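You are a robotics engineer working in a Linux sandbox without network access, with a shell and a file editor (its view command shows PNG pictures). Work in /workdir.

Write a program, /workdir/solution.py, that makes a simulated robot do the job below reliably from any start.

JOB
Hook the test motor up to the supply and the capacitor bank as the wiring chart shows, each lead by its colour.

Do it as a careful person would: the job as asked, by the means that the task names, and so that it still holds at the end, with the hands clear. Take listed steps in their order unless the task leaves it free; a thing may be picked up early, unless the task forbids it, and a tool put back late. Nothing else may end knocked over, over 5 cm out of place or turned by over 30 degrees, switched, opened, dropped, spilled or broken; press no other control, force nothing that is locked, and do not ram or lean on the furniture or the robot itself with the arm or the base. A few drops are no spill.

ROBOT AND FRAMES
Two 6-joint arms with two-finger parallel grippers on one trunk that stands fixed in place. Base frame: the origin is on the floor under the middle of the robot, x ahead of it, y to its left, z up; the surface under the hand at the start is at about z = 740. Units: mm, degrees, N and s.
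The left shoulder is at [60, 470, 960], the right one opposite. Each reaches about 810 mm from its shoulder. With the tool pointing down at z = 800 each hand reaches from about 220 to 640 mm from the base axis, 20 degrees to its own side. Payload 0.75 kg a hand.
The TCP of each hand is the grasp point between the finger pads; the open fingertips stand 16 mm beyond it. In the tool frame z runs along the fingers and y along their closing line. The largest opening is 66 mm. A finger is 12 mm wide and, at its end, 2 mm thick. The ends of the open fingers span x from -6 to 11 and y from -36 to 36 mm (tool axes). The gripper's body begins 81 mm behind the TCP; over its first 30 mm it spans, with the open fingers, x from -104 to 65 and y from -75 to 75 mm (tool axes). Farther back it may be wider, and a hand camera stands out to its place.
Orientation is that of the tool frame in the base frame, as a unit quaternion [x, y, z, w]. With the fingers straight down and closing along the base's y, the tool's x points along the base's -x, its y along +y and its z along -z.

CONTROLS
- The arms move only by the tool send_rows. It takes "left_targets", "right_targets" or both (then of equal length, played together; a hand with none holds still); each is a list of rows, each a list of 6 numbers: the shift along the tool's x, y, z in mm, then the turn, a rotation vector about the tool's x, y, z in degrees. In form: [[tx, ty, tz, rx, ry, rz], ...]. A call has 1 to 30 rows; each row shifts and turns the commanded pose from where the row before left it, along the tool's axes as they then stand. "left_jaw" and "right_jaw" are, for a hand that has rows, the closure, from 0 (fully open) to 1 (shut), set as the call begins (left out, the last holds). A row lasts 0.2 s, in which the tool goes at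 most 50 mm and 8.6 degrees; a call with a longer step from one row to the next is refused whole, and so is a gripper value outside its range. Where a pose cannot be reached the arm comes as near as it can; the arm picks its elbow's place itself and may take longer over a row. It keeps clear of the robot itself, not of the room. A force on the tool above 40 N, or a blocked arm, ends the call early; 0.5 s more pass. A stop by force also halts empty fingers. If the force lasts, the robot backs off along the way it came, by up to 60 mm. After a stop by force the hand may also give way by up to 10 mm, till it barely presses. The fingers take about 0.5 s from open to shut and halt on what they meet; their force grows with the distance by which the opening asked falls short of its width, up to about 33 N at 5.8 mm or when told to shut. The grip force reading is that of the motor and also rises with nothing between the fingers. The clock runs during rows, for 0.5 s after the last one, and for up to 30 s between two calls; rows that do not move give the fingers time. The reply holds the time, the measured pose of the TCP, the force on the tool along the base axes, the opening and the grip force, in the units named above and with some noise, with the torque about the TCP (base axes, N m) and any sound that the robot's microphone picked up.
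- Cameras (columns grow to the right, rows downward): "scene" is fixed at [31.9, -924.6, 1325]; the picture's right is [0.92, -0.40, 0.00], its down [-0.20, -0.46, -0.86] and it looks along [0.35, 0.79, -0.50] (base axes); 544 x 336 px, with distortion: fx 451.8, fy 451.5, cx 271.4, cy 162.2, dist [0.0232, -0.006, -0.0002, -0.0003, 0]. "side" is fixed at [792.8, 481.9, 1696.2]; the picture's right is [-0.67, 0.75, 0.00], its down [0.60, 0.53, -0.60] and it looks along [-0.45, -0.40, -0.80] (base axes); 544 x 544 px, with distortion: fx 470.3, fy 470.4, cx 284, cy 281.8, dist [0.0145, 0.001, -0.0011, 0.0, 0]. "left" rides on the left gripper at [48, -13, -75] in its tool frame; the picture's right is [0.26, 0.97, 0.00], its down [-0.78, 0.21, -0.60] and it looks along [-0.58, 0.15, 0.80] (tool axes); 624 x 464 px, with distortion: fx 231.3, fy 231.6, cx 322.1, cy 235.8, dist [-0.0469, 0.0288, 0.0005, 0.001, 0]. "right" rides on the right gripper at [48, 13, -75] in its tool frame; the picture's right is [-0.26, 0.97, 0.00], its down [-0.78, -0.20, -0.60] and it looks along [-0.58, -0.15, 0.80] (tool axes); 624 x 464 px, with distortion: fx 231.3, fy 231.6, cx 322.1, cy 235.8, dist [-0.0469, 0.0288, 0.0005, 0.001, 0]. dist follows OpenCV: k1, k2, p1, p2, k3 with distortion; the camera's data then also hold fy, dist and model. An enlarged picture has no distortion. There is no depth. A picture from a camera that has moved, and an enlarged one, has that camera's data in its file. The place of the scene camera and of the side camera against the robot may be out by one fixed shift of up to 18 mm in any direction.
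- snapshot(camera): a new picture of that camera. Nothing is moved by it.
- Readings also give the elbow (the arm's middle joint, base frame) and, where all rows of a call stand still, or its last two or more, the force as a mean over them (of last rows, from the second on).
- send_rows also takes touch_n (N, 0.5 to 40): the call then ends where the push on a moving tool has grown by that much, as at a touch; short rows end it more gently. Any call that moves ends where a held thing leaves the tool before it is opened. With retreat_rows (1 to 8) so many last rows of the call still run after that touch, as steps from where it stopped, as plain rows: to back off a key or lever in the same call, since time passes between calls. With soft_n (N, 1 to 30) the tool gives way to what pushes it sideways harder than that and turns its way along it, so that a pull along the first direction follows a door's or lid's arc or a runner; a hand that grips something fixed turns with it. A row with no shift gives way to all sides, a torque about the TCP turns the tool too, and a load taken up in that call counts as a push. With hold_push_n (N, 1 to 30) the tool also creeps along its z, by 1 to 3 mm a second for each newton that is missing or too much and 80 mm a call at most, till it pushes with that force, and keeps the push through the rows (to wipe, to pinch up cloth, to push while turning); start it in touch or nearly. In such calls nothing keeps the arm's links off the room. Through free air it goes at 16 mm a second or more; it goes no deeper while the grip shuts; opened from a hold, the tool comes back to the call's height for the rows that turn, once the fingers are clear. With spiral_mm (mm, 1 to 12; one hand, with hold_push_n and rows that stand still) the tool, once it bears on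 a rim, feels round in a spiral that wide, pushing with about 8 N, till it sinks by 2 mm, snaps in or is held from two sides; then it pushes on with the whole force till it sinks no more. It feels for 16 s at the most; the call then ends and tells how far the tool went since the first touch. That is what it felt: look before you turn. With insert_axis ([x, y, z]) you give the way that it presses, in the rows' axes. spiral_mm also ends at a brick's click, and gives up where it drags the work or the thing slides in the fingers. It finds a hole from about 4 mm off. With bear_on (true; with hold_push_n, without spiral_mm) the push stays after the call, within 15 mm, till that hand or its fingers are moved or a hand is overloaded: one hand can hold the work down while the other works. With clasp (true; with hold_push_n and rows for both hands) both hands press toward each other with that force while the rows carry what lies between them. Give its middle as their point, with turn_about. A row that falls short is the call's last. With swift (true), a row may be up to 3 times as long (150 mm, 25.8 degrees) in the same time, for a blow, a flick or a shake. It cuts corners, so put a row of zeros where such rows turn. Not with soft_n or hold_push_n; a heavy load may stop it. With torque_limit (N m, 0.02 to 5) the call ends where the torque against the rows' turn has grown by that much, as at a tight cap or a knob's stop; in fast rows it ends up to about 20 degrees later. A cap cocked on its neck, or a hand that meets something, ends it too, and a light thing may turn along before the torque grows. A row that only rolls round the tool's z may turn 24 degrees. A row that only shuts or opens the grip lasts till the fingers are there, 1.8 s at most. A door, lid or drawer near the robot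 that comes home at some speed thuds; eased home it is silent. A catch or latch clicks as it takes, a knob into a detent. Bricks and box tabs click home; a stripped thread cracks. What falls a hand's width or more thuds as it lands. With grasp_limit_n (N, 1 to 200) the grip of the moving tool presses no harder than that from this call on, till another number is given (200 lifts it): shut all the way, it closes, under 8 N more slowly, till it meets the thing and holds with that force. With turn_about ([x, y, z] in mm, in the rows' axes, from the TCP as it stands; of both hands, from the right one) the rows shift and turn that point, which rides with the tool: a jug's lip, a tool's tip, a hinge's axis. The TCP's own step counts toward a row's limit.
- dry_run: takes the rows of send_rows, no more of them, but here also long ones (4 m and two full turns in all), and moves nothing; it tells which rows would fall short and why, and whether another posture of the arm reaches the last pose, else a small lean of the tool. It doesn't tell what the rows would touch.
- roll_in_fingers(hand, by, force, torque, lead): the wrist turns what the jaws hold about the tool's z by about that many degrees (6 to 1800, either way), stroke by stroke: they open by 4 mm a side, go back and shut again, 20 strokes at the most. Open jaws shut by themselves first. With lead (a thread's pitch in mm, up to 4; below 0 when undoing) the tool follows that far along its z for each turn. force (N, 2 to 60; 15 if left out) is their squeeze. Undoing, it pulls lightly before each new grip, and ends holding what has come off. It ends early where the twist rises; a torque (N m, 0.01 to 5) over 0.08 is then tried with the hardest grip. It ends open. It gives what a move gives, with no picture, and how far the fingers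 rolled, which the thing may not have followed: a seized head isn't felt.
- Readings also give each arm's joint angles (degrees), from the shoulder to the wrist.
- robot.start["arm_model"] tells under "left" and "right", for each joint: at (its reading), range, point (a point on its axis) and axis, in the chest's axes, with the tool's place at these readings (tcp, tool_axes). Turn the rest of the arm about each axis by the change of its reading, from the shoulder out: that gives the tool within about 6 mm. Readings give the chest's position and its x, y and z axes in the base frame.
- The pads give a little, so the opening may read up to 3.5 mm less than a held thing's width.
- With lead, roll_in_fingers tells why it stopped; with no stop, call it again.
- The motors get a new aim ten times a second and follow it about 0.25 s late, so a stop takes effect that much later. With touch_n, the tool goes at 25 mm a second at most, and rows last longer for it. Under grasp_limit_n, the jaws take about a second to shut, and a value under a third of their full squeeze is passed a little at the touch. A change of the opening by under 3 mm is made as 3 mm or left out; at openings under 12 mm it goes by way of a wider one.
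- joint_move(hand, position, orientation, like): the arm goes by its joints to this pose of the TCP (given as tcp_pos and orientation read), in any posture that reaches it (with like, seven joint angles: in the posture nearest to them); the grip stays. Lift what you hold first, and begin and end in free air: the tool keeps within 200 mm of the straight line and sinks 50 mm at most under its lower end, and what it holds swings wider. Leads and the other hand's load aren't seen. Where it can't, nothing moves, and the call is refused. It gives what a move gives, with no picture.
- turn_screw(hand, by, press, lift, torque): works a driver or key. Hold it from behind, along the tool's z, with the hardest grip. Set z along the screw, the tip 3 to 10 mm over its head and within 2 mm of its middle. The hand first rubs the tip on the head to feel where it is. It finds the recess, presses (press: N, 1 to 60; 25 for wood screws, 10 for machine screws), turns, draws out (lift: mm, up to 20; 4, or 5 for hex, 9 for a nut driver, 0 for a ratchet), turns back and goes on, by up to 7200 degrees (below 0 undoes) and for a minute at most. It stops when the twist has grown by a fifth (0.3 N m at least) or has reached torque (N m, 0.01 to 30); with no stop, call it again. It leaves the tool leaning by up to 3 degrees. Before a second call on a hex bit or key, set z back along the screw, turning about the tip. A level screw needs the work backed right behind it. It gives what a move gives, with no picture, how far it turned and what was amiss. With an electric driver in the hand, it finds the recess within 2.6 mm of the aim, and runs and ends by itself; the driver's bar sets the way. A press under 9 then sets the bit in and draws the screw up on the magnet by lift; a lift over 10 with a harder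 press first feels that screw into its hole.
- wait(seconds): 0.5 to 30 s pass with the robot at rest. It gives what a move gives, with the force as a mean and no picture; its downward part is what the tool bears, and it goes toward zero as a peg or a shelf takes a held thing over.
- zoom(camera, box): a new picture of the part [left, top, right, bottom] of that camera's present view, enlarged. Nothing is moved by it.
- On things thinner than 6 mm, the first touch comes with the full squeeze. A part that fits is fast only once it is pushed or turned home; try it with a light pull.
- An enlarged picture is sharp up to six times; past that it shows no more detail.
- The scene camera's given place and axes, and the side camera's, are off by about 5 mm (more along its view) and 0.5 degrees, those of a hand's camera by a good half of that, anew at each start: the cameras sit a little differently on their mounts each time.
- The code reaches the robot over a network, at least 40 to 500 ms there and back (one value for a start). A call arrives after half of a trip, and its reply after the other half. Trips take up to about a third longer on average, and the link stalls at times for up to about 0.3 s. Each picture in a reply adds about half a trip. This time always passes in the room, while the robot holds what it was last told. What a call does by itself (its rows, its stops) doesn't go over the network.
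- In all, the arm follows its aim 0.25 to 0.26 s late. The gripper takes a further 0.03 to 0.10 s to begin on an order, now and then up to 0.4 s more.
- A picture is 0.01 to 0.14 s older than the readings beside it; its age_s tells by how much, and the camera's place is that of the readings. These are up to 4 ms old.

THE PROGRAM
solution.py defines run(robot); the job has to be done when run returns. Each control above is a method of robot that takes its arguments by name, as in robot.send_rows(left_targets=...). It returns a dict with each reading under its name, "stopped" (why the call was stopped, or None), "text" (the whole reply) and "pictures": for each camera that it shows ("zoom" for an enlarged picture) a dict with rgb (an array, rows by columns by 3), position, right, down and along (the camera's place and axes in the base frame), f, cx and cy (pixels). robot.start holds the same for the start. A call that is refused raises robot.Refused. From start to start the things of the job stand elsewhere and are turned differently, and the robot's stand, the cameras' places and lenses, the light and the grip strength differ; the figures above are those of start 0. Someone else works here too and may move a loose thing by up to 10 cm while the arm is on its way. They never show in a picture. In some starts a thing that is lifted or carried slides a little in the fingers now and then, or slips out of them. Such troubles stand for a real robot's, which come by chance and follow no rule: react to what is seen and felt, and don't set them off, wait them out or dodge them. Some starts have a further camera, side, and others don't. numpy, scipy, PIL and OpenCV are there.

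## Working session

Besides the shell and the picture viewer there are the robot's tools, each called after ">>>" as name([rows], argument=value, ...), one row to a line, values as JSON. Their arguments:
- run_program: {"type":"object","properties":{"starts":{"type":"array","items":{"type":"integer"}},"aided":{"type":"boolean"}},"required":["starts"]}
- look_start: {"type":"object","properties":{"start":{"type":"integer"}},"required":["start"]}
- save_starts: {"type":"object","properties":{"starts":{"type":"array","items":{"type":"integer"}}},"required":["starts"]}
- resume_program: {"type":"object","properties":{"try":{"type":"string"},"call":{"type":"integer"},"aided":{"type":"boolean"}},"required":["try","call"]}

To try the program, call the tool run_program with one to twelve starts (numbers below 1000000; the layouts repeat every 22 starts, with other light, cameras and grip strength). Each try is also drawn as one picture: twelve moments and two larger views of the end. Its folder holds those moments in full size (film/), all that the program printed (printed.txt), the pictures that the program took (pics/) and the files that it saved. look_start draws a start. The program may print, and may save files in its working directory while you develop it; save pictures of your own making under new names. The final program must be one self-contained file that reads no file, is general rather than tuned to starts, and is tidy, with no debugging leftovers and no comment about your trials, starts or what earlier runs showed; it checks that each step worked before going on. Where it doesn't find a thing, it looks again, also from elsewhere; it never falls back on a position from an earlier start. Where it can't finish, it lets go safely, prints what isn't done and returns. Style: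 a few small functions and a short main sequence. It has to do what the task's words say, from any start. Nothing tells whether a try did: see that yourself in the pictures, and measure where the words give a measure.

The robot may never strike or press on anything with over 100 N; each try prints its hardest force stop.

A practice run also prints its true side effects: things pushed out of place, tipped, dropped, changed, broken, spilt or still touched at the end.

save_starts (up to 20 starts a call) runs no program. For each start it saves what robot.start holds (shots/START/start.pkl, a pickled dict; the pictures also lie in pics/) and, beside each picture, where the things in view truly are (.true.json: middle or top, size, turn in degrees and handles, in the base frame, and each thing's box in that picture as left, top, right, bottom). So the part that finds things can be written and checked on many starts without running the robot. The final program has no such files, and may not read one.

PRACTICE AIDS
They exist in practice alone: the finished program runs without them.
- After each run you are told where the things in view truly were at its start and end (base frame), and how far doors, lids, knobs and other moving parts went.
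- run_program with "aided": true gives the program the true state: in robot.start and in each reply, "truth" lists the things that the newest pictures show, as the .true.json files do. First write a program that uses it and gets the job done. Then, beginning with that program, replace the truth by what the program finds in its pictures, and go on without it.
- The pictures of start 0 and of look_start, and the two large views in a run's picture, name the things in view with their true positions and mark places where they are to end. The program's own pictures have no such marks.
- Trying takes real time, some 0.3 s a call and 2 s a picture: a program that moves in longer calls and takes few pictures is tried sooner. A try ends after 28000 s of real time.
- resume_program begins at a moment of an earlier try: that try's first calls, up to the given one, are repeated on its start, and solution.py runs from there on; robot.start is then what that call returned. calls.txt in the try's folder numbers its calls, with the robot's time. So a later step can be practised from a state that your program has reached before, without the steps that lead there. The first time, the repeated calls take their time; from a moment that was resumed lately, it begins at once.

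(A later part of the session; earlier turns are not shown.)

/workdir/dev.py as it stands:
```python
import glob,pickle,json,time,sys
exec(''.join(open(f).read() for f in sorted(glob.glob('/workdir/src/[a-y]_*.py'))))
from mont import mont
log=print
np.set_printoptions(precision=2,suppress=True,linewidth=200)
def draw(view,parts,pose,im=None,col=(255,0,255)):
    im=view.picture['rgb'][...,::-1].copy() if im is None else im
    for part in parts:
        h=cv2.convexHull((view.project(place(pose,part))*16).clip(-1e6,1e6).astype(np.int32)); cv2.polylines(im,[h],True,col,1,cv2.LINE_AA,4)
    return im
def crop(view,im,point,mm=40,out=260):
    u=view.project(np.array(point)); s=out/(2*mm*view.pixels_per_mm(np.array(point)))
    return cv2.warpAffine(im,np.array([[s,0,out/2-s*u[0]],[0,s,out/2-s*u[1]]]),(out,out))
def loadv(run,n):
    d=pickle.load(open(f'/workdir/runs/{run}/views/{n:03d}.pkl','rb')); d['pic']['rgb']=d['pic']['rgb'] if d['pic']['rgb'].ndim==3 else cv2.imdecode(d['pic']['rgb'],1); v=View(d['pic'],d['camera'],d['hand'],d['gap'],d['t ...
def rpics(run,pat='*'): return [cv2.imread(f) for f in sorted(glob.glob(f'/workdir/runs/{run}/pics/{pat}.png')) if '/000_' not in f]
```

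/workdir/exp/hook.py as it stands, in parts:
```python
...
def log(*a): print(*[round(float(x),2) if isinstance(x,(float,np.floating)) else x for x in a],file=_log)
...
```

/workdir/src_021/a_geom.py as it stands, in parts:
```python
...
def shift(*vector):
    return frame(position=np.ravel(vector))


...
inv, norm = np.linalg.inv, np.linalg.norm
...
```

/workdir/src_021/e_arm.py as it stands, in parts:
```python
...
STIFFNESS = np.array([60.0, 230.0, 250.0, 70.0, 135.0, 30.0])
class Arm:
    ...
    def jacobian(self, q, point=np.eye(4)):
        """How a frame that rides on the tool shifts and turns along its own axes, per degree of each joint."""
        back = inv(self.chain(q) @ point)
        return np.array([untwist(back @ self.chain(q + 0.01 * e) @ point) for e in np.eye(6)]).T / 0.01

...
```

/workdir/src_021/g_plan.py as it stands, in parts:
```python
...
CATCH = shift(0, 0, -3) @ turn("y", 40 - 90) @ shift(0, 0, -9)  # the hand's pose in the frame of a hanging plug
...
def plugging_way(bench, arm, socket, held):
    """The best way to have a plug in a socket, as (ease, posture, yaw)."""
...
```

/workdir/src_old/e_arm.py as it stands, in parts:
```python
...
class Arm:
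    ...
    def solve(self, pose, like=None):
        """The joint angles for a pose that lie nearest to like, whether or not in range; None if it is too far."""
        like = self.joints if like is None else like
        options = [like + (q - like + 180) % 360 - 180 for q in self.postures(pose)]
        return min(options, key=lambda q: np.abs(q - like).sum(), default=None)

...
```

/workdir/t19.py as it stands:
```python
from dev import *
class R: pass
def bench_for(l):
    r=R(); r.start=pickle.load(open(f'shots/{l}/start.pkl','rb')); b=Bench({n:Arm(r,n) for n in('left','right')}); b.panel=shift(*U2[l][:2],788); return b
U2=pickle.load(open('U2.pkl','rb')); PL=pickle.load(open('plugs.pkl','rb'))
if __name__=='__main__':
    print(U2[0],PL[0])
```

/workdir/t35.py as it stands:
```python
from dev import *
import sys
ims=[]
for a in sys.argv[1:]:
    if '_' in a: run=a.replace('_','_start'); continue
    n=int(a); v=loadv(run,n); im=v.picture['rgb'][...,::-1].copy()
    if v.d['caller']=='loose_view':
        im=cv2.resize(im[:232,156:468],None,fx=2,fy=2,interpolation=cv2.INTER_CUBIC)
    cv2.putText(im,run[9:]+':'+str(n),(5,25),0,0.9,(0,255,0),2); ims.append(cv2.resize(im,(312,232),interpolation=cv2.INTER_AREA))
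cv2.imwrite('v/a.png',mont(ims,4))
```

View /workdir/v/a.png

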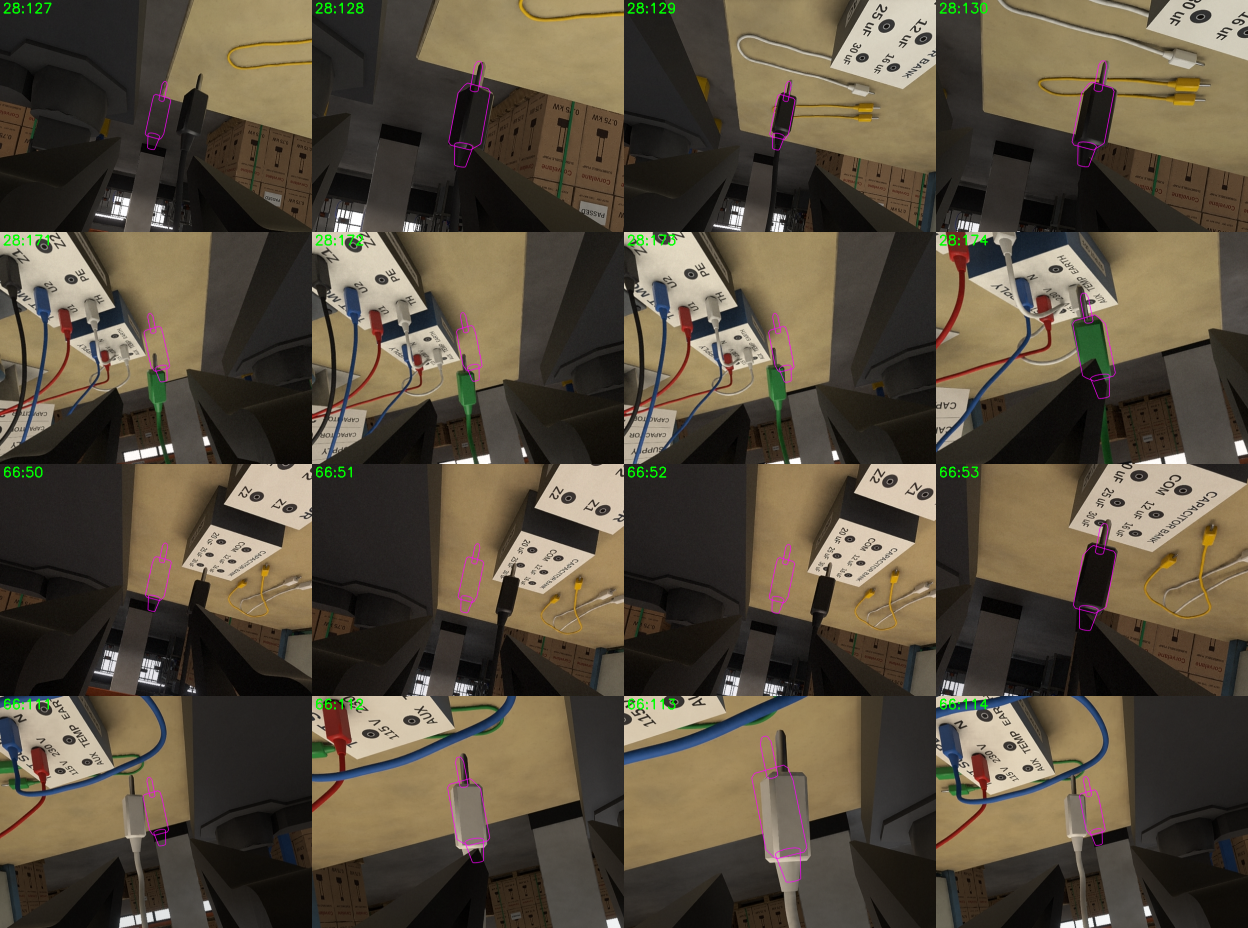

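```bash
cd /workdir && cat > ins.sh <<'E'
#!/bin/bash
# ins.sh RUN_START from_call to_call
awk -v a=$2 -v b=$3 '/^CHECKPOINT/{c=$(NF-4)} c>=a&&c<b' /workdir/runs/${1/_/_start}/log.txt | grep -v "^  \.\.\|hanging\|lying\|!! stopped send_rows it sank" | sed 's/  */ /g; s/\[ /[/g; s/\. / /g; s/\.\]/]/g; s/heard://g' | cut -c1-130
E
chmod +x ins.sh; ./ins.sh 021_33 647 721; ./ins.sh 021_33 841 920 | head -50
```

```text
CHECKPOINT white call 647 clock 1117.2 view 240
 carry TEMP [0.4 -5 137.2 67 30.1 -88.3] [60.5 21 133.8 -94.8 41.8 147.4] 0 0.0
 held 240 [1.8 -0.2 -3.5 -0.2 -9.7 -0.1] [0.7 1 0.2] 11.7
 aim 241 [-1.2 -0.7 0.3] [0.4 -0.1 0.2] 5 1.0
 held 242 [2 -0.3 -3.6 -0.4 -10.5 -0.4] [0.7 0.5 0.6] 11.7
 aim 243 [-1.2 -0.6 0.2] [0.4 -0.1 0.2] 5 1.0
 over [-1.4 0.3 -2.1 0.1 0.2 -0.1] 1133.8
 felt [-7 -0.1 1.6 0.3 -0.7 -0.3] [-1.2 -0.1 9.5] 1151.7 
 held 244 [1.8 -0.3 -4.6 -0.6 0.2 -0.6] [0.7 0.6 0.8] 11.7
 aim 245 [-1 -0.1 0.3] [0.4 -0.1 0.2] 4 1.0
 held 246 [1.9 -0.3 -4.6 -0.6 0 -0.4] [0.6 0.6 0.4] 11.7
 aim 247 [-1.5 -0.8 0 ] [0.5 -0 0.2] 5 1.0
 over [-4.9 -3.2 -4.3 0.2 -0.2 0.1] 1162.4
 felt [-2.6 -11.9 0.1 1.3 -1.6 -0.9] [-0.8 0.9 9.7] 1180.2 
 held 248 [1.5 -0.3 -4.7 -0.1 2.5 0.1] [0.6 1 0.5] 11.7
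 aim 249 [-1.5 -0.6 0.1] [0.5 -0.1 0.2] 5 1.0
 held 250 [1.6 -0.3 -4.8 -0.6 -0.7 0.2] [0.6 0.7 0.5] 11.7
 aim 251 [-1.5 -0.7 0.1] [0.5 0 0.2] 5 1.0
 over [0.9 -0.1 -3.3 -0.1 -0.1 0.1] 1190.2
 !! stopped send_rows it sank and bears again, or is held from two sides; the com plug_in
 felt [-3.1 0.3 6.5 0.9 -1.6 -0.4] [-0.2 0.2 9.2] 1204.7 
 press 14 [-3.1 0.3 6.6 0.1 -1.1 0.2] [0.2 -0.1 5.1] 
 press 20 [-3.3 0.1 7 -0 -0 0.4] [0.2 0.7 20.5] 
 press 25 [-3.2 0.2 7.1 0.1 0.1 0 ] [0.5 0.6 24.9] 
 press 29 [-3.2 0.2 7.2 0.1 0.1 -0 ] [1.1 -0.8 27.5] 
 press 32 [-3.2 0.2 7.3 0.2 0.1 -0.1] [1.4 -0.4 29.8] 
 press 34 [-3.3 0.2 7.4 0.1 0 -0.1] [-0.5 -2.8 34 ] 
 press 35.5 [-3.2 0 7.4 0 -0 0.2] [-0.1 0.9 36.6] 
 press 36.5 [-3.3 0.1 7.5 -0.1 -0.1 0.3] [1.1 0.3 36.5] 
 unload [-3.2 0.1 7 -0.4 -0.2 0.2] [-2.1 1.4 2.1]
 held 252 [1.5 -0.2 -5 -0.1 3.5 0.2] [0.6 0.9 0.4] 11.7
 aim 253 [-1.3 -0.6 0.1] [0.5 -0.1 0.2] 5 1.0
 held 254 [2.6 -0.4 -4.9 -0.4 -0.6 -0.7] [0.5 0.9 0.5] 11.7
 aim 255 [-1.4 -0.7 0.2] [0.4 -0 0.2] 5 1.0
 over [-1.9 0.7 -2.6 -0.3 0 0.2] 1231.3
 !! stopped send_rows it sank and bears again, or is held from two sides; the com plug_in
 felt [-8.4 -0.4 5.6 0.1 -0.6 1.5] [-1.6 0.6 9.7] 1248.8 
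 press 14 [-8.3 -0.3 5.6 0.3 -0.3 0.5] [1.5 1.1 5.5] 
 press 20 [-8.3 0 6.3 0 -0.2 0.3] [0.5 -0.7 19.5] 
 press 25 [-8.1 0.2 6.7 -0.4 0 0.3] [2.6 -0.8 21.7] 
 press 29 [-7.9 0.1 7.6 -0.3 0.2 0.3] [1.9 -1.6 27.3] 
 press 32 [-8.1 0.2 7.8 -0.4 0.3 -0.1] [1.5 0.2 29.7] 
 press 34 [-9 0.4 8.8 -0.2 0.2 -0.2] [2.9 -4.6 31.1] 
 press 35.5 [-9.7 0.1 9.5 -0.4 0.1 0.2] [2.8 -0.2 33.4] 
 press 36.5 [-10.5 0.4 11.4 -0.3 0.2 0 ] [3.6 -1.6 32 ] 
 unload [-11.4 -0.3 10.7 -0.5 0 0.3] [-1 2.1 2.5]
 setback the plug does not go in
CHECKPOINT green call 841 clock 1509.7 view 274
 carry PE [45.5 -12.6 130.4 -52 37.5 79.9] [75 49.9 75 -65.4 48.6 107.8] 10 -0.62
 held 274 [-1.7 0.1 -3.7 -0.9 1.5 2.2] [0.3 0.5 0.3] 11.7
 aim 275 [-0.8 0.4 -0 ] [0.2 0 0.1] 5 1.0
 held 276 [-3.7 -0.4 -4.2 0.7 -0.4 1.6] [0.3 0.3 0.4] 11.7
 aim 277 [-0.9 0.2 -0 ] [0.2 -0 0.2] 6 0.9
 over [-1.5 -0.9 -1.1 0.1 0.2 0.1] 1525.5
 !! stopped send_rows it sank and bears again, or is held from two sides; the com plug_in
 felt [-12.2 4.2 14.2 -0.9 -1.7 0.3] [-1.3 -6.3 6.2] 1531.3 
 press 14 [-11.7 3.3 14.6 0.3 -0.9 -0.5] [1.3 6.8 9.7] 
 press 20 [-11.5 3.3 14.7 0.4 0 -0.1] [-1.1 -3.4 21.5] 
 press 25 [-11.5 3.2 14.7 0.4 0.2 -0.2] [-1.7 -2.2 27.2] 
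 press 29 [-11.4 3.2 14.9 0.4 0.2 -0.2] [1.1 3.6 28.2] 
 press 32 [-11.4 3.3 14.9 0.3 0.2 -0.1] [1.4 2.8 31.8] 
 press 34 [-11.4 3.3 14.9 0.3 0.3 -0.1] [1.4 2.2 32.9] 
 press 35.5 [-11.5 3.4 15 0.1 0.2 0 ] [0.1 0.6 36.8] 
 press 36.5 [-11.5 3.4 15 0.1 0.2 0 ] [-0.7 -2.6 36.2] 
 unload [-10.2 5.2 13.8 0.2 0.3 -0.1] [-1.8 -6.3 1.3]
 held 278 [2.3 0.5 -4.4 -0.8 4.2 1.4] [0.1 0.6 0.4] 11.7
 aim 279 [-1.1 0.5 -0.1] [0.2 -0.1 0.2] 6 1.0
 held 280 [0.5 1 -9.1 2.1 -0.8 0.4] [0.3 0.7 0.2] 11.7
 aim 281 [-0.9 0.4 0 ] [0.3 -0.1 0.2] 6 1.0
 over [-2.8 -0.3 -2.8 0.7 0.2 -0.3] 1559.7
 felt [-4.4 -5.9 9.2 -0.7 -2 -1.3] [-0.6 0.7 9.6] 1577.7 
 press 14 [-4.3 -6.1 9.4 0.2 -0.5 -1.1] [-1.6 -7.9 19.5] 
 press 20 [-4.1 -6.5 9.4 0.5 0.1 -0.8] [-0.3 1.7 21.9] 
 press 25 [-4.1 -6.4 9.5 0.6 0.2 -0.5] [0.4 -2.1 23.4] 
 press 29 [-4.2 -6.3 9.5 0.8 0.5 -0.2] [-2.9 -5.7 32.2] 
 press 32 [-4.2 -6.4 9.5 1 0.5 -0.1] [-0.9 0.1 33.7] 
 press 34 [-4.2 -6.4 9.5 0.9 0.5 -0 ] [0.2 -0.3 34.7] 
 press 35.5 [-4.3 -6.3 9.5 0.8 0.4 0.1] [-1 1.7 36.3] 
 press 36.5 [-4.4 -6.1 9.5 0.7 -0.1 0.1] [0.2 2.5 35.1] 
 unload [7.8 4.4 8.2 -0.2 0.1 -1.9] [1 1.4 -1.9]
 held 282 [-0.8 1.4 -13 1 -0.8 0.8] [0.3 0.6 0.2] 11.7
 aim 283 [-0.9 0.5 0 ] [0.2 0.1 0.2] 5 1.0
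 held 284 [-2.9 1.5 -15.6 1.7 -2.8 0.7] [0.3 0.7 0.4] 11.7
 aim 285 [-0.8 0.2 -0.2] [0.3 0 0.2] 5 0.87
 over [1.2 -0.4 -2.2 -0 -0 0.1] 1611.7
 felt [-2.3 7.6 3.1 -2.7 -2.4 -1.8] [-1 -0.3 9.6] 1629.3 
 held 286 [1 1.6 -15.7 0 2.2 -0.5] [0.3 0.6 0.3] 11.7
 aim 287 [-0.8 0.2 0.1] [0.2 -0.1 0.2] 5 1.0
 held 288 [0.4 1.4 -16.9 0.5 -0.3 0.2] [0.3 0.7 0.2] 11.7
 aim 289 [-0.8 0.3 0.2] [0.3 -0 0.1] 5 0.89
 over [-2.2 1.4 -4.2 -0.2 0.1 -0 ] 1644.4
 felt [-2.2 -3.6 1.4 -2.5 -2.7 -2.3] [-0.3 0.9 9.4] 1662.5 
 setback the plug does not go in
```

```bash
cd /workdir && python3 t35.py 021_33 240 242 243 246 250 252 254 255 274 276 277 278 280 282 297 301
```

```text
(no output)
```

View /workdir/v/a.png

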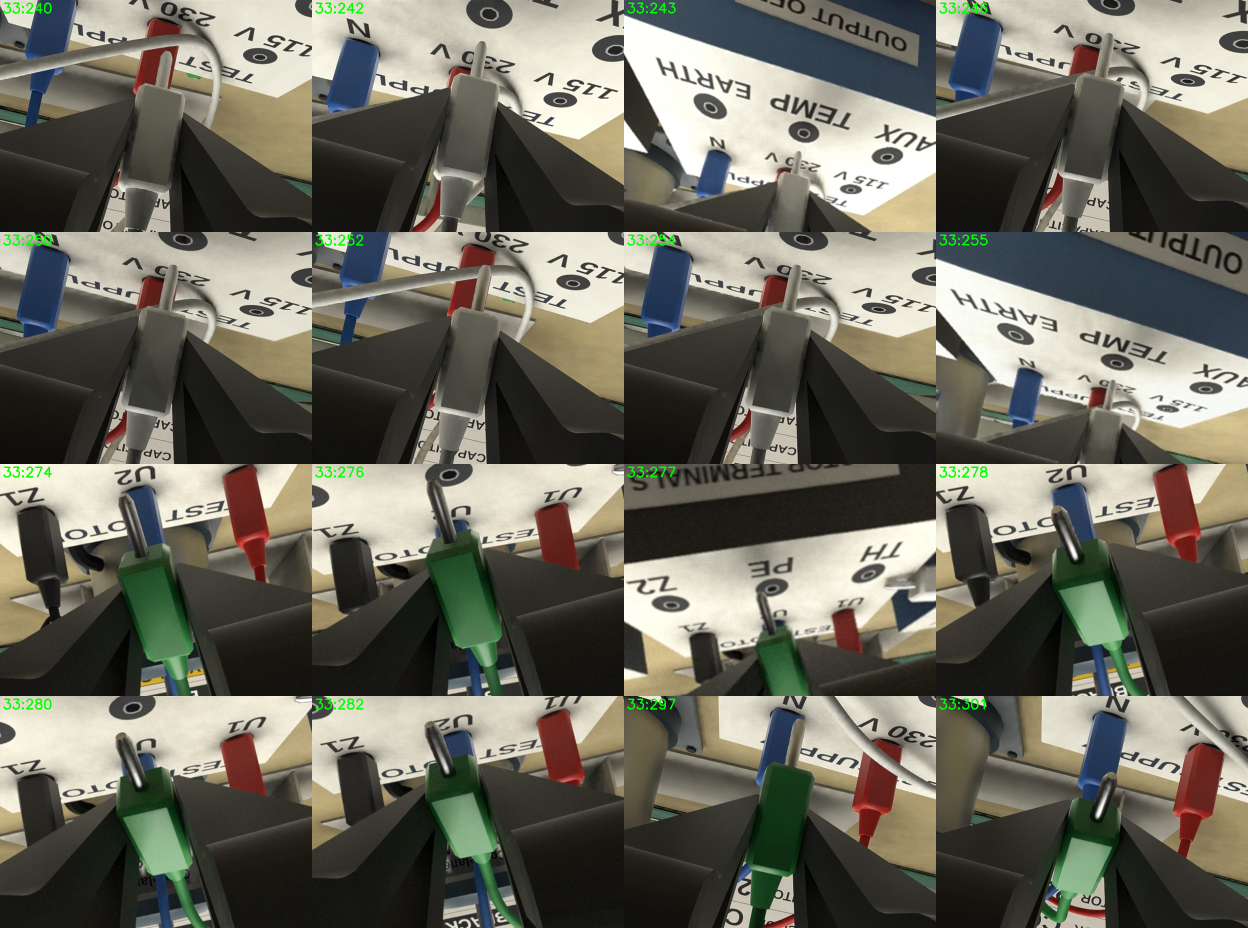

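```bash
cd /workdir && cat > t42.py <<'E'
import re,sys,glob,numpy as np
def vec(l,k=0): return np.array(re.findall(r'\[(.*?)\]',l)[k].split(),float)
for f in sorted(glob.glob(f'runs/{sys.argv[1]}_*/log.txt')):
    print(f[5:-8]); row=None; col=''
    for l in list(open(f))+['CHECKPOINT x']:
        if l.startswith(('CHECK','  over')) and row: print(row+last); row=None
        if l.startswith('CHECK'): col=l.split()[1]
        if l.startswith('  carry'): s=l[8:l.index('[')].strip(); yaw=l.split()[-2]
        if l.startswith('  held'): h=vec(l); hn=l.split()[1]
        if l.startswith('  over'): o=vec(l); t=float(l.split()[-1]); row=f'{col[:3]} {s:6}{yaw:>4} v{hn:4} h{h[0]:5.1f}{h[2]:5.1f}{h[4]:5.1f} |o{o[0]:5.1f}{o[1]:5.1f}'; last=''
        if l.startswith('  felt'): o=vec(l); row+=f' |f{o[0]:5.1f}{o[1]:5.1f}{o[2]:5.1f} {float(l.split("]")[-1].split()[0])-t:3.0f}s'
        if l.startswith('  press'): o=vec(l); last=f' |p{l.split()[1]:>5}{o[0]:5.1f}{o[1]:5.1f}{o[2]:5.1f}'+(' SNAP' if 'snap' in l else '')
E
python3 t42.py 021
```

```text
021_start26
red U1       0 v33   h -1.1 -4.1 -2.1 |o -2.0  0.1 |f -4.8 -0.8  5.4   6s |p   25 -4.2 -1.4 11.0 SNAP
red 230 V    0 v37   h -2.0 -2.0 -0.2 |o -0.5  0.0 |f -1.4  0.0  9.2   6s |p   20 -0.8  0.1 14.5 SNAP
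blu U2      10 v70   h -0.5 -1.2  0.1 |o -1.0 -0.6 |f -1.5  0.4 12.4  11s
blu N       10 v74   h  0.5 -3.0 -0.8 |o -1.6 -1.0 |f -2.5  0.7  7.6   7s |p   25 -1.9  1.0 13.7 SNAP
whi TH       0 v94   h -6.1 -2.3 -3.3 |o -1.7 -1.0 |f  1.2  0.7  7.5   6s |p   32  4.9 -0.1 14.2
whi TH       0 v101  h  0.4 -0.8 -6.1 |o -0.8 -1.5 |f -1.7  0.2  7.1   6s |p   29 -0.4 -0.8 12.7 SNAP
whi TEMP     0 v105  h  0.5 -0.8 -2.5 |o -1.5  0.4 |f -1.1 -0.2  6.8   5s |p   32  1.4  0.6 14.7 SNAP
yel Z2     -40 v126  h -2.8 -0.8  1.1 |o -1.4 -0.2 |f -3.5 -1.3  2.1  18s
yel Z2     -40 v137  h  2.3 -4.6  1.3 |o -1.5  0.8 |f -6.4  1.2  9.0  14s |p 36.5 -4.1  3.0 16.0
yel Z2     -40 v148  h -2.0  0.7  4.8 |o -2.0 -0.1 |f -3.9  1.1  8.4  14s |p   25 -0.8  0.9 15.2 SNAP
yel 20 uF    0 v152  h -3.3 -3.4  1.4 |o -2.1 -0.3 |f -1.8  0.1  6.5  11s |p   25 -1.6 -0.8 13.1 SNAP
gre PE       0 v168  h  2.5 -4.6 14.6 |o -1.3  0.4 |f -3.1  1.5  4.3  11s |p 36.5 -5.1 -6.0 14.5
gre PE       0 v182  h  5.6 -7.0 -4.6 |o -1.2 -0.4 |f -7.4  0.6  5.1  18s |p 36.5 -9.3 -1.8 10.4
gre PE       0 v186  h 11.9-10.6-10.6 |o -3.8  0.7 |f -6.6  0.3  6.2  12s |p 36.5 -7.0 -0.5  5.2
gre PE       0 v190  h 10.4-12.4 -8.1 |o  1.6 -0.3 |f  1.9 -6.4  0.2  17s
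021_start28
red U1      50 v34   h -0.9 -0.4 -0.6 |o -1.1 -1.1 |f -4.6  0.0  8.6  10s |p   20 -1.8 -0.5 15.3 SNAP
red 230 V    0 v38   h -0.3 -1.4  2.4 |o -2.2 -0.2 |f -2.4  0.5  9.5   4s |p   20 -0.3  1.2 13.5 SNAP
blu U2      40 v53   h  0.3 -1.2  1.2 |o -1.5 -0.4 |f -3.7 -0.4 14.5  12s
blu N        0 v57   h -3.8 -1.4 -0.8 |o -1.2 -1.1 |f -8.0  2.5  0.5  18s
blu N        0 v61   h -3.9 -1.6  1.6 |o -4.1 -0.5 |f -2.9  0.6  9.3   6s |p   25 -1.0  1.1 15.0 SNAP
bla Z1      10 v134  h -2.7  0.9  2.0 |o -1.5  0.2 |f  0.5 -4.3  1.8  18s
bla Z1      10 v138  h -4.1  0.5 -4.0 |o -3.4 -0.8 |f -2.7 -0.0  8.3   6s |p   20 -2.5  0.9 15.3 SNAP
bla COM      0 v142  h  0.7 -0.9 -0.2 |o -2.6  0.6 |f -3.3  0.5  8.7   6s |p   25 -2.7 -0.2 14.0 SNAP
whi TH      40 v158  h  1.2  1.1 -0.5 |o -2.6 -1.5 |f -4.2  0.5  8.1  14s |p   25 -1.2  0.0 15.5 SNAP
whi TEMP     0 v162  h -0.3  0.6 -2.7 |o -1.5 -0.7 |f -2.5  0.2  7.5   6s |p   29  0.8  1.5 15.3 SNAP
yel Z2       0 v192  h -0.3  0.1 -0.9 |o -2.0  0.3 |f -1.4  0.4  8.0  10s |p   20 -0.8  0.8 14.3 SNAP
yel 20 uF    0 v196  h -0.5 -1.6 -0.4 |o -1.9  0.1 |f -2.8  0.8  9.4   7s |p   20 -2.7  0.4 13.7 SNAP
021_start33
red U1      20 v33   h -1.7  0.1 -0.7 |o -0.9 -2.3 |f -2.9  0.1 13.4  13s
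red 230 V    0 v37   h -0.5 -2.6 -0.9 |o -1.3 -0.3 |f -2.0 -0.3 14.0   9s
blu U2      10 v52   h -0.4 -3.7 -2.3 |o -0.2 -0.5 |f -2.7  0.2  7.5   9s |p   32 -0.6 -0.8 14.3 SNAP
blu N        0 v56   h -2.4 -2.0  0.0 |o -1.5 -0.2 |f -1.8 -0.4  9.0   3s |p   20 -0.7  0.2 14.1 SNAP
bla Z1      10 v192  h  1.9  0.3  0.4 |o -1.2  0.3 |f -7.6-10.7  0.6  18s
bla Z1      10 v196  h  1.5  0.4  0.9 |o -2.9  0.1 |f -3.2  0.4  8.2  10s |p   20 -2.7  0.3 14.8 SNAP
bla COM      0 v200  h -2.3 -4.4 -1.9 |o -1.1 -0.3 |f -3.8 -0.1  6.6  14s |p   32 -1.7 -0.9 14.9 SNAP
whi TH      20 v234  h -1.1 -1.2  1.0 |o -1.6 -0.2 |f -4.1  0.5  6.3   8s |p 36.5 -3.9  0.3  6.7
whi TH      50 v238  h -0.6 -1.6  2.6 |o -0.7  0.5 |f -1.7 -0.1  7.6   9s |p   20  0.1 -0.4 13.6 SNAP
whi TEMP     0 v242  h  2.0 -3.6-10.5 |o -1.4  0.3 |f -7.0 -0.1  1.6  18s
whi TEMP     0 v246  h  1.9 -4.6  0.0 |o -4.9 -3.2 |f -2.6-11.9  0.1  18s
whi TEMP     0 v250  h  1.6 -4.8 -0.7 |o  0.9 -0.1 |f -3.1  0.3  6.5  14s |p 36.5 -3.3  0.1  7.5
whi TEMP     0 v254  h  2.6 -4.9 -0.6 |o -1.9  0.7 |f -8.4 -0.4  5.6  18s |p 36.5-10.5  0.4 11.4
gre PE      10 v276  h -3.7 -4.2 -0.4 |o -1.5 -0.9 |f-12.2  4.2 14.2   6s |p 36.5-11.5  3.4 15.0
gre PE      10 v280  h  0.5 -9.1 -0.8 |o -2.8 -0.3 |f -4.4 -5.9  9.2  18s |p 36.5 -4.4 -6.1  9.5
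gre PE      10 v284  h -2.9-15.6 -2.8 |o  1.2 -0.4 |f -2.3  7.6  3.1  18s
gre PE      10 v288  h  0.4-16.9 -0.3 |o -2.2  1.4 |f -2.2 -3.6  1.4  18s
gre PE      10 v295  h  0.3 -2.3 -6.2 |o -2.5 -0.3 |f -2.1 -0.4  8.3   6s |p   20 -1.6 -0.8 13.4 SNAP
gre EARTH    0 v299  h -0.4  1.7  0.2 |o -1.1 -0.8 |f -8.7 -7.9  4.7  18s |p 36.5-11.2 -1.2 21.9
yel Z2      10 v324  h  1.2  0.3 -0.1 |o -1.3  0.4 |f -0.5  0.1  7.5  10s |p   25 -0.3  0.4 14.0 SNAP
yel 20 uF    0 v328  h -1.8 -1.5  3.3 |o -1.9 -1.1 |f -2.3  0.1  8.2   9s |p   20 -1.8 -0.1 13.0 SNAP
021_start66
red U1       0 v32   h  1.7  1.0 -1.7 |o -1.5  0.0 |f -3.5 -0.2  8.7   8s |p   32 -2.8 -0.4 14.7 SNAP
red 230 V    0 v36   h  1.8  1.4  1.5 |o -1.8  0.1 |f -2.3  0.3 13.5  10s
blu U2      10 v69   h  1.5 -0.3 -3.0 |o -1.5 -0.7 |f -1.5 -0.1 13.5  10s
blu N        0 v73   h -0.0  0.5 -1.4 |o -1.5 -0.5 |f -3.4  0.4 10.0   7s |p   20 -2.5  1.1 15.0 SNAP
whi TH      50 v97   h -1.7  2.2 -1.5 |o -3.3  0.3 |f -6.6 -1.1  8.9  10s |p 36.5 -6.0 -1.4  9.7
whi TH      50 v101  h -0.6  1.4  0.8 |o -3.7  0.1 |f -8.4 -0.6  5.5  13s |p 36.5 -7.9 -1.1  6.4
whi TH      50 v105  h  0.7  0.8  2.1 |o  2.2  0.3 |f  0.9 -3.0  4.7  18s |p 36.5  1.0 -3.1  4.8
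whi TH      50 v109  h  0.9 -0.9  7.1 |o -2.1  1.1 |f -0.6 -5.2  3.2  18s
whi TH      50 v119  h  2.6 -0.1  5.8 |o -1.2 -0.2 |f -0.6 -2.5  6.0  17s |p 36.5 -0.4 -3.1  8.0
whi TH      50 v123  h  2.2 -2.3  1.7 |o -4.4 -0.3 |f-10.8 -0.6  9.5  10s |p 36.5 -9.3 -0.9 11.4
whi TH      50 v134  h -3.1 -0.5  1.9 |o -2.2 -0.0 |f -1.7 -0.9  9.1  18s |p 36.5  0.2 -0.6  9.7
whi TH      50 v138  h -3.6 -1.1 -2.2 |o -3.4 -0.5 |f -5.4 -0.7  5.2   9s |p   29  0.9 -1.1 16.4 SNAP
whi TEMP    60 v142  h -1.0  0.3 -4.5 |o -2.1  1.0 |f -0.3  0.3  7.8  10s |p   25  0.3  0.4 15.1 SNAP
gre PE      40 v155  h -0.5 -0.4 -1.1 |o -1.6  0.3 |f -4.4 -0.9  8.9   9s |p 36.5 -3.3 -1.3 10.6
gre EARTH   40 v159  h -2.1 -2.2 -1.9 |o -1.0 -0.1 |f -1.8 -0.1  8.8   6s |p   25 -1.2 -0.1 15.0 SNAP
yel Z2     -20 v181  h -1.0  2.3  3.9 |o -0.9 -0.5 |f -4.0  0.9 10.3   7s |p   29 -1.7  0.6 16.4 SNAP
yel 20 uF  -60 v185  h  0.7  0.1 -2.2 |o -1.3  0.3 |f -2.3  1.6  9.5  18s |p   20 -2.2  1.6 13.5 SNAP
```

```bash
cd /workdir && ./ins.sh 021_33 721 764; ./ins.sh 021_26 369 423 | tail -18; python3 t35.py 021_66 95 96 97 98 101 105 109 110 119 123 125 134 021_33 256 257 305 306
```

```text
CHECKPOINT white call 721 clock 1272.8 view 256
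 aim 256 [-1.2 -0.1 -0.2] [0.2 0.2 0.2] 7 0.0
 pull 8 13.67 [4.1 7.7 -11.6] 16.1  snap
 pull 14 13.06 [0.1 -3.8 -12.4] 15.9  snap
 pull 18 9.82 [-3.6 -6.6 -14.5] 12.0  snap
 pull 21 7.23 [-1.4 4.2 -14.7] 12.0  snap
 pull 24 4.74 [0.2 1 -20.2] 12.0  snap
 !! stopped send_rows the arm was blocked; the commanded pose is now the measured bear
 setback stopped in row 6 (right hand): the arm was blocked; the commanded pose is now the measured one
CHECKPOINT white call 741 clock 1309.7 view 257
 aim 257 [-0.8 0 -0.3] [0.3 0.3 0.4] 6 0.0
 pull 8 7.54 [0.6 1.9 -4.5] 0.0  snap pop
 pull 14 -15.79 [0.2 0.7 -4.3] 0.0  snap pop
 setback the plug does not come out
 held 94 [-6.1 0.6 -2.3 -0.1 -3.3 -1 ] [0.3 0.6 0.3] 11.8
 aim 95 [1.3 0.5 0.2] [-0.5 0 -0.3] 11 1.0
 over [-1.7 -1 -4.1 -0.1 -0 0.3] 707.7
 !! stopped send_rows it sank and bears again, or is held from two sides; the com plug_in
 felt [1.2 0.7 7.5 -0.9 -1.7 -0.1] [-1.1 -1 7.6] 713.5 
 press 14 [1.5 0.4 7.3 -0.4 -0.8 -0.3] [-1.1 -3.7 8.4] 
 press 20 [3.3 0.2 9 -0 -0.2 -0 ] [-0.4 0.7 20.9] 
 press 25 [3.7 0.1 9.1 -0 0.3 0.4] [-0.8 -2.8 24.8] 
 press 29 [4 -0.1 9.7 -0.1 0.3 0.5] [2 5 28] 
 press 32 [4.9 -0.1 14.2 0.2 0.5 0.3] [2.7 1.2 28.1] 
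 !! stopped send_rows the force on the tool passed its limit at 41 N (the reading bear
 setback stopped in row 2 (right hand): the force on the tool passed its limit at 41 N (the readings are from after the stop); the
CHECKPOINT white call 393 clock 729.7 view 96
 !! stopped send_rows the force on the tool passed its limit at 40 N (the reading move
 setback stopped in row 2 (left hand): the force on the tool passed its limit at 40 N (the readings are from after the stop); the 
CHECKPOINT white call 403 clock 747.2 view 96
 catch [0.4 -0.2 0.1 0.1 0.1 0.1] [47.4 27.2 88.5 55.1 36 -75.9]
 gap 12.0
```

View /workdir/v/a.png

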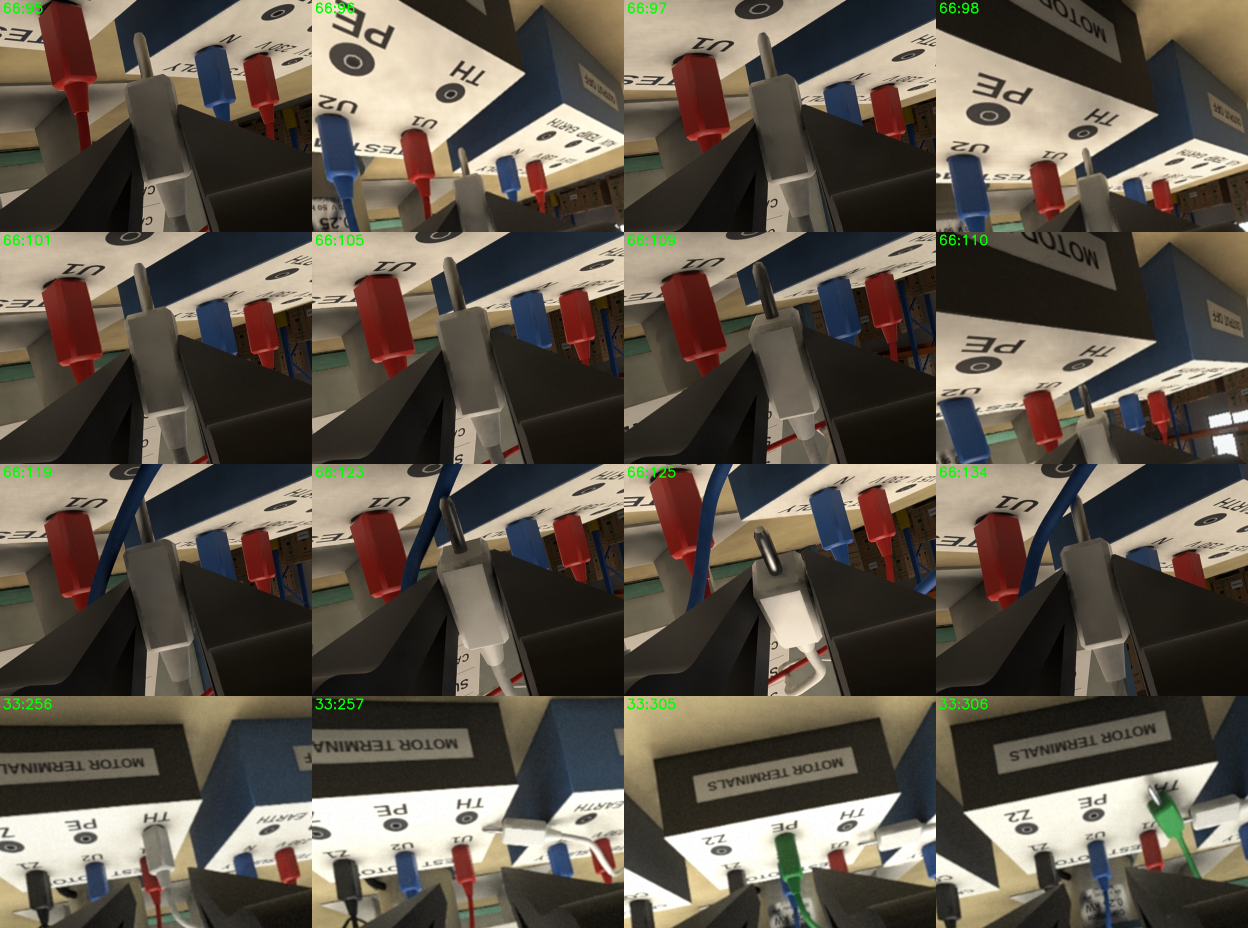

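```bash
cd /workdir && sed -n '730,742p' runs/021_start33/calls.txt | cut -c1-220; grep -n "^  \.\." runs/021_start33/log.txt | cut -d: -f2- | sed 's/[0-9.-]\+/#/g' | sort | uniq -c | sort -rn | head; grep "^  \.\." runs/021_start33/log.txt | head -5; cat > t43.py <<'E'
from t19 import *
for l,an,s in((11,'left','230 V'),(11,'right','U1'),(11,'left','TEMP'),(11,'right','TH'),(0,'right','TH'),(4,'left','Z2'),(4,'right','COM')):
    b=bench_for(l); a=b.arms[an]; held=inv(CATCH); sc,q,yaw=plugging_way(b,a,s,held); pt=held@shift(0,0,28)
    J=a.jacobian(q,pt); J=np.vstack([np.degrees(J[:3]),J[3:]]) # mm/rad, deg/deg
    C=J[:3]@np.diag(1/STIFFNESS/1000)@J[:3].T
    print(l,an,s,yaw,q.round(),'defl under 9N reaction',C@(0,0,-9),'Cdiag',np.diag(C),'F for pure z',np.linalg.solve(C,(0,0,1))/np.linalg.solve(C,(0,0,1))[2]*9)
E
python3 t43.py
```

```text
730 1292.5 s send_rows
731 1294.8 s send_rows
732 1296.5 s send_rows
733 1298.2 s send_rows
734 1299.6 s send_rows
735 1302.1 s send_rows
736 1303.8 s send_rows
737 1304.0 s zoom
738 1305.3 s wait
739 1307.3 s send_rows
740 1308.5 s wait
741 1309.7 s wait
742 1312.0 s send_rows
     11   # the right tool went since the first touch: [#, #, #]
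     10   # the left tool went since the first touch: [#, #, #]
  .. the right tool went since the first touch: [-0.1, 0.0, -9.5]
  .. the left tool went since the first touch: [-0.3, -0.1, -8.6]
  .. the right tool went since the first touch: [-0.6, -1.3, -8.5]
  .. the left tool went since the first touch: [-0.3, -0.1, -7.2]
  .. the left tool went since the first touch: [3.7, -2.6, -0.2]
11 left 230 V 0 [ 53.  24. 127. -99.  38. 141.] defl under 9N reaction [ -5.58  -4.83 -10.47] Cdiag [1.59 2.93 1.16] F for pure z [-6.53 -4.2   9.  ]
11 right U1 20 [ 68.  55.  63. -60.  41.  89.] defl under 9N reaction [ -7.37   6.35 -23.02] Cdiag [3.15 5.29 2.56] F for pure z [-10.57   7.82   9.  ]
11 left TEMP 0 [ 59.  22. 132. -96.  41. 145.] defl under 9N reaction [-4.77 -4.84 -8.97] Cdiag [1.53 2.61 1.  ] F for pure z [-5.72 -4.02  9.  ]
11 right TH 20 [ 72.  53.  68. -63.  43.  95.] defl under 9N reaction [ -6.9    6.58 -21.58] Cdiag [3.32 4.7  2.4 ] F for pure z [-9.46  7.76  9.  ]
0 right TH 70 [  61.   31.  115.  155.   17. -162.] defl under 9N reaction [-10.22  -0.77 -16.43] Cdiag [1.06 4.75 1.83] F for pure z [-10.18  -1.18   9.  ]
4 left Z2 -40 [ 58.  56.  61. -45.  20.  55.] defl under 9N reaction [-10.03  -3.78 -26.4 ] Cdiag [1.05 8.15 2.93] F for pure z [-15.6   -3.73   9.  ]
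4 right COM 0 [ 45.  34. 106. -90.  33. 122.] defl under 9N reaction [ -6.92   4.97 -15.39] Cdiag [1.92 4.12 1.71] F for pure z [-8.7   5.18  9.  ]
```

```bash
cd /workdir && cat > t44.py <<'E'
import re,sys,glob,numpy as np
def vec(l,k=0): return np.array(re.findall(r'\[(.*?)\]',l)[k].replace(',',' ').split(),float)
out=[]
for f in sorted(glob.glob(f'runs/{sys.argv[1]}_*/log.txt')):
    for l in open(f):
        if l.startswith('  carry'): s=l[8:l.index('[')].strip(); yaw=float(l.split()[-2])
        if l.startswith('  over'): o=vec(l); t=float(l.split()[-1]); w=None
        if 'went since' in l: w=vec(l); side=l.split()[2][0]
        if l.startswith('  felt'):
            e=vec(l); a=np.radians(yaw); 
            if w is None: continue
            x=-(np.cos(a)*w[0]+np.sin(a)*w[1]); y=-np.sin(a)*w[0]+np.cos(a)*w[1]
            out.append(f'{f[14:16]} {side} {s:5} o{o[0]:5.1f}{o[1]:5.1f}{o[2]:5.1f} w{x:5.1f}{y:5.1f}{-w[2]:5.1f} f{e[0]:5.1f}{e[1]:5.1f}{e[2]:5.1f} r{e[3]:4.1f}{e[4]:5.1f} F{vec(l,1)}')
print('\n'.join(out[:200:2]))
E
python3 t44.py 021
```

```text
26 r U1    o -2.0  0.1 -3.2 w -1.4 -2.4  8.4 f -4.8 -0.8  5.4 r-1.1 -1.4 F[-1.1 -2.2  8.4]
26 r U2    o -1.0 -0.6 -2.9 w  0.3 -0.2  8.4 f -1.5  0.4 12.4 r-0.3 -1.5 F[-0.1  0.4  9.1]
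26 r TH    o -1.7 -1.0 -4.1 w  4.3  0.1  9.5 f  1.2  0.7  7.5 r-0.9 -1.7 F[-1.1 -1.   7.6]
26 l TEMP  o -1.5  0.4 -2.3 w  0.9 -0.3  6.1 f -1.1 -0.2  6.8 r-0.0 -0.8 F[-3.4  0.8  8.9]
26 l Z2    o -1.5  0.8 -2.4 w -2.7  0.5  5.4 f -6.4  1.2  9.0 r 0.7 -2.9 F[ 0.1 -0.5  9.7]
26 r 20 uF o -2.1 -0.3 -2.3 w  4.0 -5.0  7.5 f -1.8  0.1  6.5 r-2.3 -2.3 F[0.8 0.5 8.5]
26 r PE    o -1.2 -0.4 -2.7 w -4.0  1.4  2.9 f -7.4  0.6  5.1 r 0.7 -0.5 F[-0.5  0.3 10. ]
26 r PE    o  1.6 -0.3 -2.7 w  2.2 -8.1  0.9 f  1.9 -6.4  0.2 r-1.9 -1.7 F[0.3 0.8 9.5]
28 l 230 V o -2.2 -0.2 -3.6 w -0.2  0.7  8.0 f -2.4  0.5  9.5 r 0.3 -1.4 F[-3.6  3.   8.1]
28 l N     o -1.2 -1.1 -2.6 w -5.7  5.4  0.6 f -8.0  2.5  0.5 r 1.3 -1.8 F[-1.4  0.8  9.9]
28 l Z1    o -1.5  0.2 -2.6 w  3.3  0.6  1.4 f  0.5 -4.3  1.8 r 2.8 -2.3 F[-0.2 -0.   9.3]
28 r COM   o -2.6  0.6 -4.0 w  0.8 -1.4  8.5 f -3.3  0.5  8.7 r-1.0 -1.5 F[-2.5 -2.1  7.6]
28 l TEMP  o -1.5 -0.7 -3.3 w  0.3  1.4  6.9 f -2.5  0.2  7.5 r 0.1 -1.3 F[-2.7  3.6  9.6]
28 r 20 uF o -1.9  0.1 -3.0 w -0.0  0.4  4.9 f -2.8  0.8  9.4 r 0.4 -0.1 F[-3.5 -4.3  9.3]
33 l 230 V o -1.3 -0.3 -3.6 w  0.3 -0.1  8.6 f -2.0 -0.3 14.0 r-0.5 -0.7 F[-2.2  2.   9.2]
33 l N     o -1.5 -0.2 -2.1 w  0.3 -0.1  7.2 f -1.8 -0.4  9.0 r-0.6 -0.7 F[-4.4  4.9  7.7]
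33 l Z1    o -2.9  0.1 -3.2 w  0.9  3.8  7.9 f -3.2  0.4  8.2 r 2.1 -1.9 F[-0.9  0.1  8.5]
33 r TH    o -1.6 -0.2 -2.6 w  0.1 -0.6  6.6 f -4.1  0.5  6.3 r-0.8 -2.8 F[-2.8 -6.2  8.2]
33 l TEMP  o -1.4  0.3 -2.1 w -2.7  1.9  1.7 f -7.0 -0.1  1.6 r 0.3 -0.7 F[-1.2 -0.1  9.5]
33 l TEMP  o  0.9 -0.1 -3.3 w -1.5  4.0  6.8 f -3.1  0.3  6.5 r 0.9 -1.6 F[-0.2  0.2  9.2]
33 r PE    o -1.5 -0.9 -1.1 w -6.2  1.3  9.5 f-12.2  4.2 14.2 r-0.9 -1.7 F[-1.3 -6.3  6.2]
33 r PE    o  1.2 -0.4 -2.2 w -0.9  5.7  0.7 f -2.3  7.6  3.1 r-2.7 -2.4 F[-1.  -0.3  9.6]
33 r PE    o -2.5 -0.3 -3.4 w  1.0 -0.1  7.7 f -2.1 -0.4  8.3 r 0.2 -0.9 F[-3.5 -5.2  8.9]
33 l Z2    o -1.3  0.4 -0.7 w  2.3  4.4  8.0 f -0.5  0.1  7.5 r 2.1 -2.2 F[-0.5 -0.1  8.6]
66 r U1    o -1.5  0.0 -3.2 w  0.2  0.4  4.0 f -3.5 -0.2  8.7 r 0.9 -0.3 F[-3.3 -6.3  9.4]
66 r U2    o -1.5 -0.7 -2.6 w  0.2 -0.5  9.0 f -1.5 -0.1 13.5 r 0.1 -0.4 F[-1.2 -2.3  9.3]
66 r TH    o -3.3  0.3 -4.3 w  2.3 -2.6  8.8 f -6.6 -1.1  8.9 r-0.2 -3.6 F[-0.4 -0.4  8.3]
66 r TH    o  2.2  0.3  0.1 w  3.8 -4.5  3.9 f  0.9 -3.0  4.7 r-0.7 -3.6 F[0.5 1.5 9.1]
66 r TH    o -1.2 -0.2 -2.4 w  2.8 -3.2  5.8 f -0.6 -2.5  6.0 r-0.1 -2.7 F[1.3 1.1 9.4]
66 r TH    o -2.2 -0.0 -2.7 w  3.8 -0.8  6.4 f -1.7 -0.9  9.1 r-1.0 -4.0 F[1.1 1.2 9.2]
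66 l TEMP  o -2.1  1.0 -2.5 w -0.4  3.8  7.3 f -0.3  0.3  7.8 r 2.4 -0.0 F[-1.1  0.4  8.4]
66 l EARTH o -1.0 -0.1 -2.0 w -1.1  1.5  8.2 f -1.8 -0.1  8.8 r 1.3 -0.7 F[-1.6  3.6  8.1]
66 r 20 uF o -1.3  0.3 -2.5 w  1.2  1.1  5.1 f -2.3  1.6  9.5 r 1.2 -1.3 F[-2.2 -0.5 10.1]
```

```bash
cd /workdir
cat > t45.py <<'E'
from t19 import *
import re
for l in range(22):
    t=json.load(open(glob.glob(f'shots/{l}/pics/*scene*.true.json')[0])); t=t if isinstance(t,list) else t.get('things',t)
    out=[]
    for c in 'red blue green white black'.split():
        m=[np.array(x['middle']) for x in t if x['name'].startswith(c) and 'lead' in x['name']]; p=[np.array(x['middle']) for x in t if x['name'].startswith(c) and 'plug' in x['name']]
        out.append(round(norm((m[0]-np.mean(p,0))[:2])) if m and len(p)==2 else None)
    print(l,out,end=' | ')
print()
def vec(l,k=0): return np.array(re.findall(r'\[(.*?)\]',l)[k].replace(',',' ').split(),float)
A=[];B=[]
for f in sorted(glob.glob('runs/021_*/log.txt')):
    run=f[5:-8]; b=bench_for(int(run[9:])%22)
    for l in open(f):
        if l.startswith('  carry'): yaw=float(l.split()[-2])
        if l.startswith('  aim'): n=int(l.split()[1])
        if l.startswith('  over'): o=vec(l); w=None
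        if 'went since' in l: w=vec(l)
        if l.startswith('  felt') and w is not None:
            d=pickle.load(open(f'runs/{run}/views/{n:03d}.pkl','rb')); a=b.arms[d['arm']]; e=vec(l); r=np.radians(yaw)
            W=np.array([-(np.cos(r)*w[0]+np.sin(r)*w[1]),-np.sin(r)*w[0]+np.cos(r)*w[1]])
            s=(e-o)[:2]-W
            if norm(W)<1.6: continue
            J=np.degrees(a.jacobian(d['q'],inv(CATCH)@shift(0,0,28))[:3]); M=-(J[:2]*J[2])/STIFFNESS/1000
            A.append(M);B.append(s)
A=np.array(A);B=np.array(B); print(len(A), b.arms['left'].high, b.arms['left'].low)
k=np.linalg.lstsq(A.sum(2).reshape(-1,1),B.ravel(),rcond=None)[0]; print('one gain',k,(B-A.sum(2)*k).std(0),B.std(0))
X=A.reshape(-1,6); k=np.linalg.solve(X.T@X+0.02*np.eye(6),X.T@B.ravel()+0.02*k); print(k,(B-A@k).std(0),(B-A@k).mean(0))
print(np.c_[B,A.sum(2)*5,A@k][::2])
E
python3 t45.py
```

```text
Traceback (most recent call last):
  File "/workdir/t45.py", line 7, in <module>
    m=[np.array(x['middle']) for x in t if x['name'].startswith(c) and 'lead' in x['name']]; p=[np.array(x['middle']) for x in t if x['name'].startswith(c) and 'plug' in x['name']]
                ~^^^^^^^^^^
KeyError: 'middle'
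```

```bash
cd /workdir && head -c 600 shots/4/pics/*scene*.true.json; echo; grep -n "plugs.pkl" *.py | head -3
```

```text
{"time_s": 0.0, "things": [{"name": "red test lead", "centre": [564.0, 274.0, 743.0], "corners": [[479.0, 249.0, 742.0], [668.0, 257.0, 746.0], [665.0, 302.0, 746.0], [474.0, 281.0, 742.0]], "top_z": 746.0, "box": [156, 217, 257, 249]}, {"name": "red test plug", "centre": [694.0, 304.0, 746.0], "size": [13.0, 13.0, 42.0], "yaw": -87.0, "tilt": 90, "foot_top_z": [740.0, 753.0], "box": [134, 221, 157, 231]}, {"name": "red test plug", "centre": [697.0, 259.0, 746.0], "size": [13.0, 13.0, 42.0], "yaw": -87.0, "tilt": 90, "foot_top_z": [740.0, 753.0], "box": [147, 211, 169, 221]}, {"name": "blue te
mock.py:35:G=S['run'].__globals__; U2=pickle.load(open('/workdir/U2.pkl','rb')); PL=pickle.load(open('/workdir/plugs.pkl','rb'))[int(st)%22]
t12.py:18:pickle.dump(A,open('plugs.pkl','wb')); cv2.imwrite('v/a.png',im[:480])
t19.py:5:U2=pickle.load(open('U2.pkl','rb')); PL=pickle.load(open('plugs.pkl','rb'))
```

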